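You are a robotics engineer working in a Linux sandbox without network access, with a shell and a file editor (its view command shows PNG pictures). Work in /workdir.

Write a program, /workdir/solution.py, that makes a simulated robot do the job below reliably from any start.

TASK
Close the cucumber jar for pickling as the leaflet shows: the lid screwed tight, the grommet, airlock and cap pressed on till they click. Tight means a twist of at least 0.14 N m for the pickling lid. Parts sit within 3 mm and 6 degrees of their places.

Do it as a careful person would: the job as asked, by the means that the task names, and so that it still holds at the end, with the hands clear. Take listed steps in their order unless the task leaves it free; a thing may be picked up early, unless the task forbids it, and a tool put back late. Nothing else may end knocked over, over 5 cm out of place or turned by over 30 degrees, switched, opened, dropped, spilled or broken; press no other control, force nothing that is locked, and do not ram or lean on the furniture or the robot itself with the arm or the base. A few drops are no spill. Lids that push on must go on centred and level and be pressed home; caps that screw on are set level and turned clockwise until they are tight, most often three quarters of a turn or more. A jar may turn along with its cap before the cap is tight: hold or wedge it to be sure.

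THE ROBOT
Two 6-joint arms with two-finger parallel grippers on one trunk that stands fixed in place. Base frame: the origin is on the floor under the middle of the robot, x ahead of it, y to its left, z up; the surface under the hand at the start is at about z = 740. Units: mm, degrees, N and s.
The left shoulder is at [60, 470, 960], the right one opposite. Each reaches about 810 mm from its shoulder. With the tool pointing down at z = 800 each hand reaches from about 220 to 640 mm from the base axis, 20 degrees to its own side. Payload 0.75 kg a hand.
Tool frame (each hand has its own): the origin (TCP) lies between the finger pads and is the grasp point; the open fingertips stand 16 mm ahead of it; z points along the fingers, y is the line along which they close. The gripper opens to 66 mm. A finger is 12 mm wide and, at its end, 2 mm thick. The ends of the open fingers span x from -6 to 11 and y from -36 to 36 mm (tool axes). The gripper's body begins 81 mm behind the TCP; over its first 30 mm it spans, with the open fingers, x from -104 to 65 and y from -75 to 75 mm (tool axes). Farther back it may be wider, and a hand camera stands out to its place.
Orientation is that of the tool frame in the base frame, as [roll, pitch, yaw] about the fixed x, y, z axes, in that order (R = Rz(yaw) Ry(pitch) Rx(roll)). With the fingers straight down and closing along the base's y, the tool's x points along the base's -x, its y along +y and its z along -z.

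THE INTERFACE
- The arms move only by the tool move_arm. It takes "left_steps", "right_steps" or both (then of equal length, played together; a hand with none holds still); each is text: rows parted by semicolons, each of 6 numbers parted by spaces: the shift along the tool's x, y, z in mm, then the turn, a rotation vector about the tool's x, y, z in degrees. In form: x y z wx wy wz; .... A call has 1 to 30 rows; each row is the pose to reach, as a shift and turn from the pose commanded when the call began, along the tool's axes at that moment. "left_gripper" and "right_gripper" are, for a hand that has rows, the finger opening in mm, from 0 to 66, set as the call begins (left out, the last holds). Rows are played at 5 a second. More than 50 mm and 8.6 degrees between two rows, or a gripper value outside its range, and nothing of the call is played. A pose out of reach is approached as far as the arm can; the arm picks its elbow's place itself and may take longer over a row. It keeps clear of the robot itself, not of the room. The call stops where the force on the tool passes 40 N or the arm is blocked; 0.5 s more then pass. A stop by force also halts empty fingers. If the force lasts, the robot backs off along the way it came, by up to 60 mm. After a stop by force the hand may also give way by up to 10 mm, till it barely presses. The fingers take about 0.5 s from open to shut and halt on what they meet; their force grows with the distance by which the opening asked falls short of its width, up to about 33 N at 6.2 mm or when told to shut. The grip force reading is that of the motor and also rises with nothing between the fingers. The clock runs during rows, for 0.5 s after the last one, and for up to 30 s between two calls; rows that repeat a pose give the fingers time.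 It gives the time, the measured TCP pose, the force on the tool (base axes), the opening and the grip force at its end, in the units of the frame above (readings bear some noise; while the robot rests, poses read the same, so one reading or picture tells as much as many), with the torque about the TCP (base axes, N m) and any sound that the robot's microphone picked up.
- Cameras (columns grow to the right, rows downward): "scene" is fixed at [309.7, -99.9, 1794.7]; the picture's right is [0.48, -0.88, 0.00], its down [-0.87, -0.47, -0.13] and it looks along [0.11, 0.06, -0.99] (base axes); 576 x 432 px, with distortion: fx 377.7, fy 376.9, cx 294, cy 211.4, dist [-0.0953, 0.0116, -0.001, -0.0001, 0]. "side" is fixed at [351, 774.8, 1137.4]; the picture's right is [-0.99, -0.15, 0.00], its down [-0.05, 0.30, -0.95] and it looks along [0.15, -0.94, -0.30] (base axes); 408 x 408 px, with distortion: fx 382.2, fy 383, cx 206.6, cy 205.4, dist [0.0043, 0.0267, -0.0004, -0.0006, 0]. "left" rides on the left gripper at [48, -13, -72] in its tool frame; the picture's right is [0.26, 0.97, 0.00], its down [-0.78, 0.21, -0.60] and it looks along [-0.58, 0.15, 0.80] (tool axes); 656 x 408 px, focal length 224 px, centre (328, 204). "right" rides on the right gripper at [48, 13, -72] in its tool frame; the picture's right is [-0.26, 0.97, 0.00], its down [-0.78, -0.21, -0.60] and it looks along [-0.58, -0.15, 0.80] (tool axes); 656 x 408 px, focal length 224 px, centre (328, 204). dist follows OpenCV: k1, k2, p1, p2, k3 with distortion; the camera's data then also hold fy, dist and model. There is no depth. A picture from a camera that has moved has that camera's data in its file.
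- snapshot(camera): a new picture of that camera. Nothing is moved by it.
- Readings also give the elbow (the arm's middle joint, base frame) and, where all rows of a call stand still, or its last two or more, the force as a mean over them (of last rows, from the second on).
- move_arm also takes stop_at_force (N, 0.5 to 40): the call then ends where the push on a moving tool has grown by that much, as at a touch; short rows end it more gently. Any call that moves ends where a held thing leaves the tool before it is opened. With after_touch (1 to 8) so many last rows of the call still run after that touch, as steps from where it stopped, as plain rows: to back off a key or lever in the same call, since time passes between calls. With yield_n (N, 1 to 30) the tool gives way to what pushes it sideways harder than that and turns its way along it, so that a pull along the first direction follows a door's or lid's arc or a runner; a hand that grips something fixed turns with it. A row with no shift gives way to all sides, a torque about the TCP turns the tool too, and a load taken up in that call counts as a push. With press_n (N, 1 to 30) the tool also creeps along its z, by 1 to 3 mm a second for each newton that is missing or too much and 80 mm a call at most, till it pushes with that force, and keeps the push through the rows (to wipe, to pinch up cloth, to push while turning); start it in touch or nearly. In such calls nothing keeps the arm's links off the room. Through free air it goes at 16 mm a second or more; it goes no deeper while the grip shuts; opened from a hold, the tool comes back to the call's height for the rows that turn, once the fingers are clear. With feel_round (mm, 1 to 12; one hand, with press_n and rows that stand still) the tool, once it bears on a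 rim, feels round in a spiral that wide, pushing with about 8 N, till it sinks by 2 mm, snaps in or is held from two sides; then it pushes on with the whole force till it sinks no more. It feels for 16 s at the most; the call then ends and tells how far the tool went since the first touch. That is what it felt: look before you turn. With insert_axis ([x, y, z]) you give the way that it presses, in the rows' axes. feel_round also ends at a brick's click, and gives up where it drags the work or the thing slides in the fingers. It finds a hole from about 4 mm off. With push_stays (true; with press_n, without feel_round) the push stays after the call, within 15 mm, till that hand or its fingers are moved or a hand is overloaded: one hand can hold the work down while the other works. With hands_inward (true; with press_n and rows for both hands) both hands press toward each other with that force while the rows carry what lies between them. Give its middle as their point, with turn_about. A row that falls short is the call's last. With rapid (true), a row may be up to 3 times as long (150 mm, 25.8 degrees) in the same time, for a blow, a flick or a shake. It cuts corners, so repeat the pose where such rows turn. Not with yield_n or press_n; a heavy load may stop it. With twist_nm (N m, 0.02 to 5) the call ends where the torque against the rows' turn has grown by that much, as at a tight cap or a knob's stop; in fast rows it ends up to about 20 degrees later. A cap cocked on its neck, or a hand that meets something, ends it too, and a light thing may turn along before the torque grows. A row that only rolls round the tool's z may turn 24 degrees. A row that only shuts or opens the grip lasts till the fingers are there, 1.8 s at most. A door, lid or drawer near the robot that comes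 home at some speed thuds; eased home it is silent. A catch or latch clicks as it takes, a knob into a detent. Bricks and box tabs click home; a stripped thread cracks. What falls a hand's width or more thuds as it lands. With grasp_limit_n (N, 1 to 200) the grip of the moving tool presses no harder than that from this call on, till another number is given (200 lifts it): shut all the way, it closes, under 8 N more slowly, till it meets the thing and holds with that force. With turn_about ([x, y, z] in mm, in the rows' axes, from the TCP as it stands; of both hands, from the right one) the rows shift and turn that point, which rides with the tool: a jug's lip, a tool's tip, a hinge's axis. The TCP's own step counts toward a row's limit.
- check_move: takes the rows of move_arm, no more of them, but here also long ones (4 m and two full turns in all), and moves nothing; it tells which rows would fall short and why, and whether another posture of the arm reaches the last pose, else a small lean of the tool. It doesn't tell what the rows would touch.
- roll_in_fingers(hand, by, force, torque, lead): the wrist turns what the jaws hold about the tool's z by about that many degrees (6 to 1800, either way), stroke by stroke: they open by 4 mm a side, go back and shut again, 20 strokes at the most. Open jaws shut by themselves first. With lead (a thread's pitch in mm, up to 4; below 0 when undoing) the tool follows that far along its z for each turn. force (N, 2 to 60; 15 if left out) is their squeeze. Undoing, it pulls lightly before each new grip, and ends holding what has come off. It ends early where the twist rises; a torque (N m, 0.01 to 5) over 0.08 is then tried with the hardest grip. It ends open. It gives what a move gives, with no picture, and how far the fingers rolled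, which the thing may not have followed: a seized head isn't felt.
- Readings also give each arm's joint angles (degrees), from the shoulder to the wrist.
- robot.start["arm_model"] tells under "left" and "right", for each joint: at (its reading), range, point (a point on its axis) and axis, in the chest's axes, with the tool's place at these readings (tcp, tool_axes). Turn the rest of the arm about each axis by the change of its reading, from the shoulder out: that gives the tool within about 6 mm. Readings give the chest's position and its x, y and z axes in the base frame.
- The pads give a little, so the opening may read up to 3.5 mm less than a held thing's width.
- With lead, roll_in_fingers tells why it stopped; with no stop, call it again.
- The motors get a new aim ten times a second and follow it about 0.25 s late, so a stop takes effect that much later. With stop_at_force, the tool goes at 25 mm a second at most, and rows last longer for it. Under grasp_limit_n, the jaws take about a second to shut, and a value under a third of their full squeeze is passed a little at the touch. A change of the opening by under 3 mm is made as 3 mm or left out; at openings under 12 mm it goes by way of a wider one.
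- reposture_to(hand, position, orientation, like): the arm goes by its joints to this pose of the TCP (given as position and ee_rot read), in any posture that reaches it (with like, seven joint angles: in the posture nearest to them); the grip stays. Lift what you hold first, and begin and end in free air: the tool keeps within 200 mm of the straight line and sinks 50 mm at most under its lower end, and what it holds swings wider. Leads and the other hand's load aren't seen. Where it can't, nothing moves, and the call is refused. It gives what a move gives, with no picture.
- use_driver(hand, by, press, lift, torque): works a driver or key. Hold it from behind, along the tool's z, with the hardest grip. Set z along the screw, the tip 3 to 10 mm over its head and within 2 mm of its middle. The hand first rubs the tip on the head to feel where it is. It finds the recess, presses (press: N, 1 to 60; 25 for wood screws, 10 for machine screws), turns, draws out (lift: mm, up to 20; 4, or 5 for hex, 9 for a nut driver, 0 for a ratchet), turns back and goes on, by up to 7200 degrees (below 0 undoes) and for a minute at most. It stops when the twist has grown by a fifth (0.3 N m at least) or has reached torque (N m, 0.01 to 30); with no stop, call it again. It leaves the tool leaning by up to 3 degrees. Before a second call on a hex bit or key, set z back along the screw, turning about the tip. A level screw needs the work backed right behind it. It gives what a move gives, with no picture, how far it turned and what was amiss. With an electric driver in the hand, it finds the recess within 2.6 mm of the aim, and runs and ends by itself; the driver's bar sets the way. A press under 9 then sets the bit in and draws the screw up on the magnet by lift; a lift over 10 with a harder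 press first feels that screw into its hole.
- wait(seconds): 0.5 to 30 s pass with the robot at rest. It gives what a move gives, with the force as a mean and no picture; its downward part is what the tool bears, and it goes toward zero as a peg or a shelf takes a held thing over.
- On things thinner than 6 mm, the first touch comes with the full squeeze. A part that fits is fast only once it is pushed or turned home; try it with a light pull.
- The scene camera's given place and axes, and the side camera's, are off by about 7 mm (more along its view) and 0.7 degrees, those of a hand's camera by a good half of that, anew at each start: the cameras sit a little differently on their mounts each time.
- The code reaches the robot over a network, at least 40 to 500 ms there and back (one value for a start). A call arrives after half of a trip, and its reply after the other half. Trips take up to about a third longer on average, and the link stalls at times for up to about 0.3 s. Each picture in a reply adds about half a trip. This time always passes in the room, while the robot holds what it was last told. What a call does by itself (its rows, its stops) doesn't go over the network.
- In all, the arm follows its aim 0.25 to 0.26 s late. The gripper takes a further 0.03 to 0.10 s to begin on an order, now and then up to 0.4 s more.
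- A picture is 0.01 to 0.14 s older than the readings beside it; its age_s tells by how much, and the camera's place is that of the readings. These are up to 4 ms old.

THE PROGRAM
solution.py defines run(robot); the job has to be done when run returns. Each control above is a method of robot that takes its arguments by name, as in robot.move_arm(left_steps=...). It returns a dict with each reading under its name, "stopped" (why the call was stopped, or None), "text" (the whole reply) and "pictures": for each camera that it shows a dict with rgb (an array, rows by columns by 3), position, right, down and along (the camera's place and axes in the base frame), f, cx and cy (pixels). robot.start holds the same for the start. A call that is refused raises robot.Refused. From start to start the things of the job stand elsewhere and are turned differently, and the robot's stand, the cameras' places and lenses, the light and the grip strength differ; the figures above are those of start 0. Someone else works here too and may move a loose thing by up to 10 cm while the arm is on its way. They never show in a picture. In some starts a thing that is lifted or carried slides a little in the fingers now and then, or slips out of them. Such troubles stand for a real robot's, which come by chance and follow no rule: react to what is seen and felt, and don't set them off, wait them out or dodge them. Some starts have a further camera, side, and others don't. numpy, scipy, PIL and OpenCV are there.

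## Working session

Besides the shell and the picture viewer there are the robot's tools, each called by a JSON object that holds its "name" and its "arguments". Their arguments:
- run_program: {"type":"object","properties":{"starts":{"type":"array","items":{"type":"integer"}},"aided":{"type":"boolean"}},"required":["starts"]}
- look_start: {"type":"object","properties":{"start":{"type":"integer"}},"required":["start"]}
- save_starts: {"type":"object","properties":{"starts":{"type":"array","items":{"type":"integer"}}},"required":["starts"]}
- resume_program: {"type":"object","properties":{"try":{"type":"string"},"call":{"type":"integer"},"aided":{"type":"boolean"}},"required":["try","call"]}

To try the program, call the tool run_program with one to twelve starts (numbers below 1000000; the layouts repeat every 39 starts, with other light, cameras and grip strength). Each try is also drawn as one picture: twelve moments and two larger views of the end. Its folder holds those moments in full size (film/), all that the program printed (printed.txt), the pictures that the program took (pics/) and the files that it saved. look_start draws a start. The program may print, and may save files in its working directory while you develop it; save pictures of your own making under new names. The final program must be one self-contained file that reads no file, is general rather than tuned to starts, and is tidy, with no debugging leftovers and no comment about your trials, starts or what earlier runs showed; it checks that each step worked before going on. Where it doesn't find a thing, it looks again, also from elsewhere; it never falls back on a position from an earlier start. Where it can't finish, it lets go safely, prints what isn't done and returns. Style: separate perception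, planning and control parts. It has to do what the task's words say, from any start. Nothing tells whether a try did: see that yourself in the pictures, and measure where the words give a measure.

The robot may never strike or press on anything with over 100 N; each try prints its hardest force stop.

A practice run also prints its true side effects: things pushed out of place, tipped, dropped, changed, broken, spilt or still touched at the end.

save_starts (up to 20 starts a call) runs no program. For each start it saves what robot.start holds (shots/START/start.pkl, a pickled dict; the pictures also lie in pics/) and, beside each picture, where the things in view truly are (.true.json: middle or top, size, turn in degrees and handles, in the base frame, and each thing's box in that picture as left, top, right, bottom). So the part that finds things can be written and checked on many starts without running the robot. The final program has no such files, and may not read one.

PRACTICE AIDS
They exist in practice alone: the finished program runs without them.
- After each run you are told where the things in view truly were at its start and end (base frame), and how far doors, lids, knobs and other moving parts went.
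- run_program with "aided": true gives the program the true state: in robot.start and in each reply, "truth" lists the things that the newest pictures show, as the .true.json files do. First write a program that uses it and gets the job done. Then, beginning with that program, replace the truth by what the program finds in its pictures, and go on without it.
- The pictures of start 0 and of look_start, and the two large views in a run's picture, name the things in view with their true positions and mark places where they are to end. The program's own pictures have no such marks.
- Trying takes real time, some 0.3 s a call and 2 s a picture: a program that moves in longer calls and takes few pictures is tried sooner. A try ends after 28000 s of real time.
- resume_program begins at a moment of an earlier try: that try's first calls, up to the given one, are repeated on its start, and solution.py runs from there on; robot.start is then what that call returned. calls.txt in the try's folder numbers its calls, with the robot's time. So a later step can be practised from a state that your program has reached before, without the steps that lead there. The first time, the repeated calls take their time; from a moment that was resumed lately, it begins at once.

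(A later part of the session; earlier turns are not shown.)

```bash
cd /workdir && ls && wc -l dev/src/*.py
```

```text
dev
fits
pics
runs
shots
solution.py
start0
v
   122 dev/src/10_geometry.py
   113 dev/src/15_parts.py
   569 dev/src/20_perception.py
   223 dev/src/25_world.py
   371 dev/src/30_planning.py
   199 dev/src/40_control.py
   358 dev/src/45_skills.py
   390 dev/src/50_job.py
  2345 total
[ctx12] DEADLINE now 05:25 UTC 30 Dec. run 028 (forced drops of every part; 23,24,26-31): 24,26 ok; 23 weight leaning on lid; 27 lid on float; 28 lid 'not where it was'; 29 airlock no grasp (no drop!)
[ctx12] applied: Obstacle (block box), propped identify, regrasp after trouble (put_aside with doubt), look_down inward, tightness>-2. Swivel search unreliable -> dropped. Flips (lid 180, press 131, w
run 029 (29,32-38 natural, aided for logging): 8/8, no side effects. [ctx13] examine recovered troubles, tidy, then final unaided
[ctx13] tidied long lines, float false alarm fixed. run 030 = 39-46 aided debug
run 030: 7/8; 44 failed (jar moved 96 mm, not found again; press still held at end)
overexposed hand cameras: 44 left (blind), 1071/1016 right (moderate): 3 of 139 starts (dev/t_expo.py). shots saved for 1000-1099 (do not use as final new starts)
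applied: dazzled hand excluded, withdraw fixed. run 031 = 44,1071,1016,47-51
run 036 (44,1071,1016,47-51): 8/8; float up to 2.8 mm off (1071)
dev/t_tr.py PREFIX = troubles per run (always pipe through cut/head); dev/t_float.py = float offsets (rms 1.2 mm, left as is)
```

```bash
cd /workdir && cat dev/src/25_world.py
```

```text
LEAFLET_HEIGHT, LEAFLET_DEPTH, LEAFLET_LEAN = 268.0, 200.0, np.radians(28.0)


@dataclass(frozen=True)
class Obstacle:
    """A thing with flat faces: a point, the faces' outward normals and their distances from it."""
    origin: np.ndarray
    normals: tuple
    offsets: tuple

    def distance(self, points):
        return np.max((points - self.origin) @ np.transpose(self.normals) - self.offsets, axis=-1)


def level_grid(xs, ys, z):
    return np.stack(np.meshgrid(xs, ys, [z]), axis=-1)[:, :, 0]


def largest_patch(grid, mask):
    """The points of a grid in the largest patch of its mask, specks and cracks ignored."""
    mask = cv2.morphologyEx(mask.astype(np.uint8), cv2.MORPH_OPEN, np.ones((3, 3)))
    mask = cv2.morphologyEx(mask, cv2.MORPH_CLOSE, np.ones((5, 5)))
    count, labels = cv2.connectedComponents(mask)
    return max((grid[labels == label] for label in range(1, count)), key=len, default=[])


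def find_leaflet(view, things):
    """The leaflet, which stands like a tent, from the straight line of its foot; or None."""
    grid = level_grid(np.arange(380.0, 900, 4), np.arange(-520.0, 520, 4), TABLE_Z)
    white = sample(view.likeness(WHITE_COLOUR) * view.free_of(things), view.project(grid))
    cells = largest_patch(grid, white > 0.3)
    if len(cells) < 400:
        return None

    def front(away):
        return cells[cells @ away < np.percentile(cells @ away, 0.3) + 20]

    away = max(about(2, np.arange(-40.0, 41))[:, :, 0], key=lambda way: len(front(way)))
    across = np.cross(UP, away)
    low, high = np.percentile(front(away) @ across, [0, 100])
    foot = away * np.min(front(away) @ away) + across * (low + high) / 2 + TABLE_Z * UP
    face, half = UP * np.sin(LEAFLET_LEAN) - away * np.cos(LEAFLET_LEAN), max((high - low) / 2, 210)
    return Obstacle(foot, (face, away, across, -across, UP),
                    (0, LEAFLET_DEPTH, half, half, LEAFLET_HEIGHT))


def find_block(views, things):
    """The wooden block, from the rectangle of its top; or None."""
    block, score = search_table(views, [resting(BLOCK)], things)
    if score < 0.3:
        return None
    span = np.arange(-80.0, 80, 1.5)
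    grid = block.foot + level_grid(span, span, BLOCK.height)
    seen = np.array([sample(view.free_of(things), view.project(grid)) for view in views])
    alike = np.array([sample(view.likeness(BLOCK.colour), view.project(grid)) for view in views])
    share = np.sum(seen * alike, axis=0) / (seen.sum(axis=0) + 0.1)
    cells = largest_patch(grid, share >= 0.6 * np.percentile(share, 90))
    middle, sides, angle = cv2.minAreaRect(cells[:, :2].astype(np.float32))
    x, y, _ = about(2, angle).T
    return Obstacle(np.r_[middle, TABLE_Z], (x, -x, y, -y, UP),
                    (*np.repeat(sides, 2) / 2 + 1, BLOCK.height))


class World:
    """Where the things are: those on the table, and the stack of parts in and on the jar."""

    GUIDES = (PRESS, WEIGHT, LID, FLOAT, CAP)

    def __init__(self):
        self.rig = Rig()
        self.things, self.marks, self.stack, self.obstacles = {}, {}, [JAR], []
        self.hands = list(SIDES)   # those whose cameras can be worked by

    def others(self, *shapes):
        return [thing for shape, thing in self.things.items() if shape not in shapes]

    def put(self, thing):
        """Records a new pose; earlier sightings of the part no longer tell where it is."""
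        self.things[thing.shape] = thing
        self.marks.pop(thing.shape, None)

    def remove(self, shape):
        self.things.pop(shape, None)
        self.marks.pop(shape, None)

    @property
    def anchor(self):
        """The part of the stack that shows best where the jar stands."""
        return next(shape for shape in (LID, WEIGHT, PRESS, JAR) if shape in self.stack)

    def move_stack(self, anchor):
        """Records a new pose of the anchor; the rest of the stack follows it over the table."""
        shift = (anchor.foot - self.things.get(anchor.shape, anchor).foot) * LEVEL
        for shape in self.stack:
            self.put(anchor if shape is anchor.shape else self.things[shape].moved(shift))

    def calibrate(self, views):
        """Learns the rig's errors from the fingers and from the parts of the plainest colours.

        Tells whether enough of these parts were in sight.
        """
        rig = self.rig
        rig.forget()
        self.things, self.marks = {}, {}
        for camera in self.hands + ["scene"]:
            rig.wood[camera] = wood_tone(taken_by(camera, views))
        for side in self.hands:
            rig.learn_mount(taken_by(side, views))
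        for view in views:
            rig.aim(view)
        for shape in self.GUIDES:
            found = [(view, *search_table([view], [resting(shape)])) for view in views]
            found = [each for each in found if each[2] > 0.45]
            if len(found) < 2:
                continue
            middles = np.array([thing.middle for _, thing, _ in found])
            votes = np.exp(-(np.linalg.norm(middles - middles[:, None], axis=2) / 80)**2)
            votes = max(votes * [score**2 for _, _, score in found], key=np.sum)
            self.things[shape] = resting(shape, votes @ middles / votes.sum())
            self.marks[shape] = rig.add_landmark(self.things[shape].middle)
            for (view, thing, _), vote in zip(found, votes):
                if vote > 0.05:
                    rig.add_sighting(view, self.marks[shape], thing)
        if len(self.marks) < 3:
            return False
        self.adjust(views, (20, 8, 3))
        for doubt in (4.0, 1.5):
            rig.sightings = []
            for view in views:
                self.sight(view, self.marks, doubt)
            self.adjust(views)
        return True

    def adjust(self, views, scales=(2.5,)):
        self.rig.adjust(scales)
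        for shape, mark in self.marks.items():
            thing = self.things[shape]
            self.things[shape] = thing.moved(self.rig.landmarks[mark] - thing.middle)
        for view in views:
            self.rig.aim(view)

    def over_jar(self, thing):
        return JAR in self.things and level_length(thing.middle - self.things[JAR].foot) < 45

    def cover(self, view, thing, held=None):
        """The things that may hide part of this one in a view."""
        def nearer(other):
            if self.over_jar(thing) and self.over_jar(other):
                return order.index(other.shape) > order.index(thing.shape)
            return (np.linalg.norm((other.middle - view.place)[:2])
                    < np.linalg.norm((thing.middle - view.place)[:2]))

        order = (JAR,) + PARTS
        cover = [other for other in self.others(thing.shape) if nearer(other)]
        return cover + ([held.carried(*self.rig.tool(view.camera, view.q))] if held else [])

    def fit(self, view, thing, spread, held=None):
        """The part's outline fitted in a view, or None if it is out of sight there."""
        cover = self.cover(view, thing, held)
        points, _, contour = outline(thing, view.place, 5)
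        if np.mean(sample(view.free_of(cover), view.project(points[contour])[None])) < 0.25:
            return None
        return fit_outline(view, thing, spread, cover)

    def fit_either_way(self, views, thing, spread, trust=0.0):
        """Fits in the views that show the part; a lying one is also tried end for end."""
        guesses = [(thing, trust)]
        if abs(thing.axis[2]) < 0.05:
            middle = 2 * skin(thing).mean(axis=0) - thing.middle
            guesses.append((resting(thing.shape, middle, -thing.axis), 0.0))
        options = []
        for guess, merit in guesses:
            fits = {view: fit for view in views if (fit := self.fit(view, guess, spread))}
            merit += sum(fit.support**2 for fit in fits.values())
            if thing.shape is AIRLOCK:
                merit += sum(stem_contrast(view, fit.thing) for view, fit in fits.items())
            options.append((merit, list(fits.values())))
        return max(options, key=lambda option: option[0])[1]

    def sight(self, view, shapes, doubt):
        """Adds what a view shows of the landmarks to the calibration."""
        for shape in shapes:
            fit = self.fit(view, self.things[shape], spread_of(doubt, doubt))
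            if fit and fit.good:
                self.rig.add_sighting(view, self.marks[shape], fit.thing, fit.information)

    def identify(self, thing, views):
        """Of all the ways that a part may rest at this place, the one that fits best, or None.

        With two views, it may also be found propped up on something else.
        """
        def fitted(pose):
            fits = [self.fit(view, pose, spread_of(4, 1.2, 0, 6 * pose.lying)) for view in views]
            return list(filter(None, fits))

        def evidence(fits):
            return sum(map(Fit.evidence, fits))

        shape = thing.shape
        fits = max(map(fitted, table_poses(shape, shape.leans, thing.middle)), key=evidence)
        if len(views) == 2 and not (fits and min(fit.support for fit in fits) > 0.75):
            guesses = [pose.moved(rise * UP) for rise in (5, 20)
                       for pose in table_poses(shape, {25, *shape.leans}, thing.middle, 6)]
            propped = agreed_pose(views, product(guesses, [spread_of(5, 5, 10)]))
            if propped and evidence(rivals := fitted(propped)) > 1.2 * evidence(fits):
                fits = rivals
        fit = max(fits, key=Fit.evidence, default=None)
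        return fit.thing if fit and fit.good else None

    def search(self, poses, views):
        """Looks all over the table for a part in one of these poses; gives it roughly, or None."""
        shape = poses[0].shape
        taken = self.others(shape, *(self.stack if shape in self.stack else ()))
        thing, score = search_table(views, poses, taken)
        if score < 0.3:
            return None
        fits = self.fit_either_way(views, thing, spread_of(4, 0.5, 0, 8 * thing.lying))
        found = [fit.thing for fit in fits if fit.good]
        if not found:
            return self.identify(thing, views) or (thing if score > 0.5 else None)
        axis = unit(np.median([each.axis for each in found], axis=0))
        middle = np.r_[np.median([each.middle for each in found], axis=0)[:2], thing.middle[2]]
        return Thing(shape, middle - axis * shape.height / 2, axis)
```

```bash
cd /workdir && cat dev/src/10_geometry.py dev/src/15_parts.py
```

```text
"""Closes the cucumber jar for pickling: press, weight, lid, grommet, airlock, float, cap.

The file has five parts: geometry, perception, planning, control and the job itself.
Lengths are in mm, angles in degrees, forces in N and torques in N m.
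"""
import time
from contextlib import suppress
from copy import copy
from dataclasses import dataclass, field, replace
from functools import cache
from itertools import product

import cv2
import numpy as np
from scipy.linalg import block_diag
from scipy.spatial.transform import Rotation

# =============================================================================================
# Geometry: rotations, the arms and the parts
# =============================================================================================

UP = np.array([0.0, 0.0, 1.0])
LEVEL = np.array([1.0, 1.0, 0.0])
SIDES = {"left": -1, "right": 1}
JOINT_MIN = np.array([-175.0, -104.0, 2.0, -175.0, -105.0, -175.0])
JOINT_MAX = np.array([175.0, 70.0, 178.0, 175.0, 126.0, 175.0])
UPPER_ARM = np.array([60.0, 0.0, 300.0])
FOREARM = 300.0
WRIST_TO_TCP = 199.7


class Trouble(Exception):
    """A step did not work out; the message says what was seen or felt."""


def unit(v):
    return v / np.maximum(np.linalg.norm(v, axis=-1, keepdims=True), 1e-9)


def level_length(v):
    return np.hypot(v[..., 0], v[..., 1])


def turn(rotvec):
    return Rotation.from_rotvec(rotvec, degrees=True).as_matrix()


def rotvec_of(matrix):
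    return Rotation.from_matrix(matrix).as_rotvec(degrees=True)


def about(axis, angle):
    """Rotation matrices about the x (0), y (1) or z (2) axis, for one angle or many."""
    a = np.radians(angle)
    i, j = (axis + 1) % 3, (axis + 2) % 3
    m = np.zeros(np.shape(a) + (3, 3))
    m[..., axis, axis] = 1.0
    m[..., i, i] = m[..., j, j] = np.cos(a)
    m[..., j, i] = np.sin(a)
    m[..., i, j] = -np.sin(a)
    return m


def frame_along(axis):
    """A rotation whose z is the given axis."""
    z = unit(np.asarray(axis, float))
    x = unit(np.cross([0.0, 1.0, 0.0] if abs(z[1]) < 0.9 else [1.0, 0.0, 0.0], z))
    return np.column_stack([x, np.cross(z, x), z])


def angle_between(a, b):
    return np.degrees(np.arccos(np.clip(np.sum(unit(a) * unit(b), axis=-1), -1, 1)))


def bearing(v):
    return np.degrees(np.arctan2(v[..., 1], v[..., 0]))


def hand_axes(heading, tilt):
    """Tool axes with a level closing line, the fingers leaning by tilt toward the heading."""
    return about(2, heading) @ about(1, 180.0 - np.asarray(tilt, float))


def shoulder(side):
    return np.array([60.0, -470.0 * SIDES[side], 960.0])


def arm_chain(side, q):
    """Elbow, wrist, TCP and tool axes at the joint angles q (one set or many)."""
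    s = SIDES[side]
    axes = about(2, s * q[..., 0]) @ about(1, q[..., 1])
    elbow = shoulder(side) + axes @ UPPER_ARM
    axes = axes @ about(1, q[..., 2])
    wrist = elbow + FOREARM * axes[..., 2]
    axes = axes @ about(2, s * q[..., 3]) @ about(1, q[..., 4]) @ about(2, s * q[..., 5])
    return elbow, wrist, wrist + WRIST_TO_TCP * axes[..., 2], axes


def arm_joints(side, tcp, axes):
    """Joint angles, elbow up and wrist bent forward, for tool poses; NaN where out of reach."""
    s = SIDES[side]
    wrist = tcp - WRIST_TO_TCP * axes[..., 2] - shoulder(side)
    upper = np.linalg.norm(UPPER_ARM)
    crank = np.degrees(np.arctan2(UPPER_ARM[0], UPPER_ARM[2]))
    cosine = (np.sum(wrist**2, axis=-1) - upper**2 - FOREARM**2) / (2 * upper * FOREARM)
    bend = np.arccos(np.where(np.abs(cosine) <= 1, cosine, np.nan))
    lean = np.arctan2(np.hypot(wrist[..., 0], wrist[..., 1]), wrist[..., 2])
    lean = lean - np.arctan2(FOREARM * np.sin(bend), upper + FOREARM * np.cos(bend))
    waist, lift, elbow = bearing(wrist), np.degrees(lean) - crank, np.degrees(bend) + crank
    m = np.swapaxes(about(2, waist) @ about(1, lift + elbow), -1, -2) @ axes
    roll = np.degrees(np.arctan2(m[..., 1, 2], m[..., 0, 2]))
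    pitch = np.degrees(np.arccos(np.clip(m[..., 2, 2], -1, 1)))
    spin = np.degrees(np.arctan2(m[..., 2, 1], -m[..., 2, 0]))
    return np.stack([s * waist, lift, elbow, s * roll, pitch, s * spin], axis=-1)


def arm_jacobian(side, q, point=(0.0, 0.0, 0.0)):
    """The shift of a point of the tool and the turn of the tool, per degree of each joint."""
    _, _, tcp, axes = arm_chain(side, q + np.vstack([np.zeros(6), 1e-3 * np.eye(6)]))
    places = tcp + axes @ np.asarray(point, float)
    return 1e3 * np.hstack([places[1:] - places[0], rotvec_of(axes[1:] @ axes[0].T)]).T

TABLE_Z = 740.0


@dataclass(frozen=True)
class Shape:
    """A round part: its section as (radius, height) corners, and the range of its colour.

    The colour is given against the table's wood, as lowest and highest values of
    log(red / green), log(blue / green) and log(green). Rings are further circles that show
    as edges; of a clear part only they and the flanks do. Haze is how broad its contour looks.
    Leans are the angles from upright at which it can rest on the table, the usual one first.
    """
    name: str
    profile: tuple
    colour: tuple
    rings: tuple = ()
    clear: bool = False
    haze: float = 0.0
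    leans: tuple = (0,)

    @property
    def radius(self):
        return max(r for r, _ in self.profile)

    @property
    def height(self):
        return max(z for _, z in self.profile)


WOOD_COLOUR = ((-0.15, -0.2, -1.0), (0.15, 0.24, 0.5))
WHITE_COLOUR = ((-0.42, 0.26, 0.25), (-0.2, 0.55, 1.2))
JAR = Shape("jar", ((0, 0), (47, 0), (47, 125), (41.5, 148), (41.5, 165), (38, 165),
                    (38, 121), (0, 121)),
            ((-0.55, -0.25, -0.9), (-0.22, 0.24, 0.25)),
            rings=((38, 165), (41.5, 165), (43.5, 126.5)), clear=True)
PRESS = Shape("press", ((0, 0), (36, 0), (36, 3), (6.7, 3), (6.7, 36), (5, 38.5), (0, 38.5)),
              ((-1.4, -0.45, -1.0), (-0.58, 0.22, 0.7)), leans=(0, 131))
WEIGHT = Shape("weight", ((7.3, 0), (34, 0), (34, 13.3), (14.7, 13.3), (14.7, 33.7), (7.3, 33.7)),
               ((-0.9, 0.35, -0.8), (-0.45, 0.7, 0.9)), leans=(0, 133))
LID = Shape("lid", ((8.1, 0), (46.4, 0), (46.4, 17.2), (20.5, 17.2), (20.5, 35.5), (8.1, 35.5)),
            ((-0.42, 0.26, 0.1), (-0.2, 0.55, 1.2)), leans=(0, 180))
GROMMET = Shape("grommet", ((5.2, 0), (7.6, 0), (7.6, 8.2), (12.8, 8.2), (12.8, 16.5), (6.5, 16.5),
                            (5.2, 15.1)),
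                ((-0.45, 0.2, -2.6), (-0.05, 0.65, -0.6)), leans=(0, 57, 90, 180))
AIRLOCK = Shape("airlock", ((0, 0), (3.2, 0), (4.2, 2), (4.2, 17.5), (16.5, 30.5), (16.5, 92.3),
                            (14.5, 92.3), (14.5, 31.5), (0, 31.5)),
                ((-0.42, 0.22, -0.4), (-0.15, 0.52, 0.42)),
                rings=((16.8, 59.6), (16.8, 60.9)), haze=1.0, leans=(90, 180))
FLOAT = Shape("float", ((0, 0), (11.5, 0), (11.5, 39.4), (9.5, 41.6), (0, 41.6)),
              ((-0.4, -1.8, -0.7), (0.1, -0.32, 1.0)), leans=(0, 90, 180))
CAP = Shape("cap", ((0, 10), (17.7, 10), (17.7, 0), (20, 0), (20, 10.5), (18.8, 12), (0, 12)),
            ((0.22, 0.1, -1.3), (1.3, 0.6, 0.6)), leans=(0, 90, 180))
BLOCK = Shape("block", ((0, 0), (45, 0), (45, 28), (0, 28)),     # a cylinder round its corners
              ((-0.27, -0.03, 0.3), (-0.08, 0.2, 0.9)))
PARTS = (PRESS, WEIGHT, LID, GROMMET, AIRLOCK, FLOAT, CAP)


@dataclass(frozen=True)
class Thing:
    """A part in a pose: the middle of its underside and the direction of its axis."""
    shape: Shape
    foot: np.ndarray
    axis: np.ndarray = field(default_factory=UP.copy)

    def at(self, height):
        return self.foot + height * self.axis

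    @property
    def middle(self):
        return self.at(self.shape.height / 2)

    @property
    def lying(self):
        return abs(self.axis[2]) < 0.95

    @property
    def frame(self):
        """Axes round its own one that change little when it is turned a little on the table."""
        if self.lying:
            return about(2, bearing(self.axis)) @ about(1, angle_between(self.axis, UP))
        return frame_along(self.axis)

    def moved(self, shift):
        return replace(self, foot=self.foot + shift)

    def carried(self, place, axes):
        """This thing, given in a frame with that place and those axes, in the outer frame."""
        return Thing(self.shape, place + axes @ self.foot, axes @ self.axis)

    def seen_from(self, place, axes):
        return self.carried(-place @ axes, axes.T)

    def points(self, radius, height, angle):
        local = np.stack(np.broadcast_arrays(radius * np.cos(angle), radius * np.sin(angle),
                                             height), axis=-1)
        return self.foot + local @ frame_along(self.axis).T

    def hull(self, count=12):
        """Points round each corner of the section."""
        radius, height = np.array(self.shape.profile, float).T[:, :, None]
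        return self.points(radius, height, np.linspace(0, 2 * np.pi, count, endpoint=False))


def resting(shape, xy=(0.0, 0.0), axis=UP):
    """The part on the table, its middle over xy."""
    thing = Thing(shape, -axis * shape.height / 2, axis)
    return thing.moved(np.r_[xy[0], xy[1], TABLE_Z - thing.hull(72)[..., 2].min()])


def table_poses(shape, leans, xy=(0.0, 0.0), count=24):
    """The part on the table at each of these leans, in so many headings."""
    return [resting(shape, xy, about(2, heading) @ about(1, lean)[:, 2]) for lean in leans
            for heading in np.arange(count if lean % 180 else 1) * 360 / count]
```

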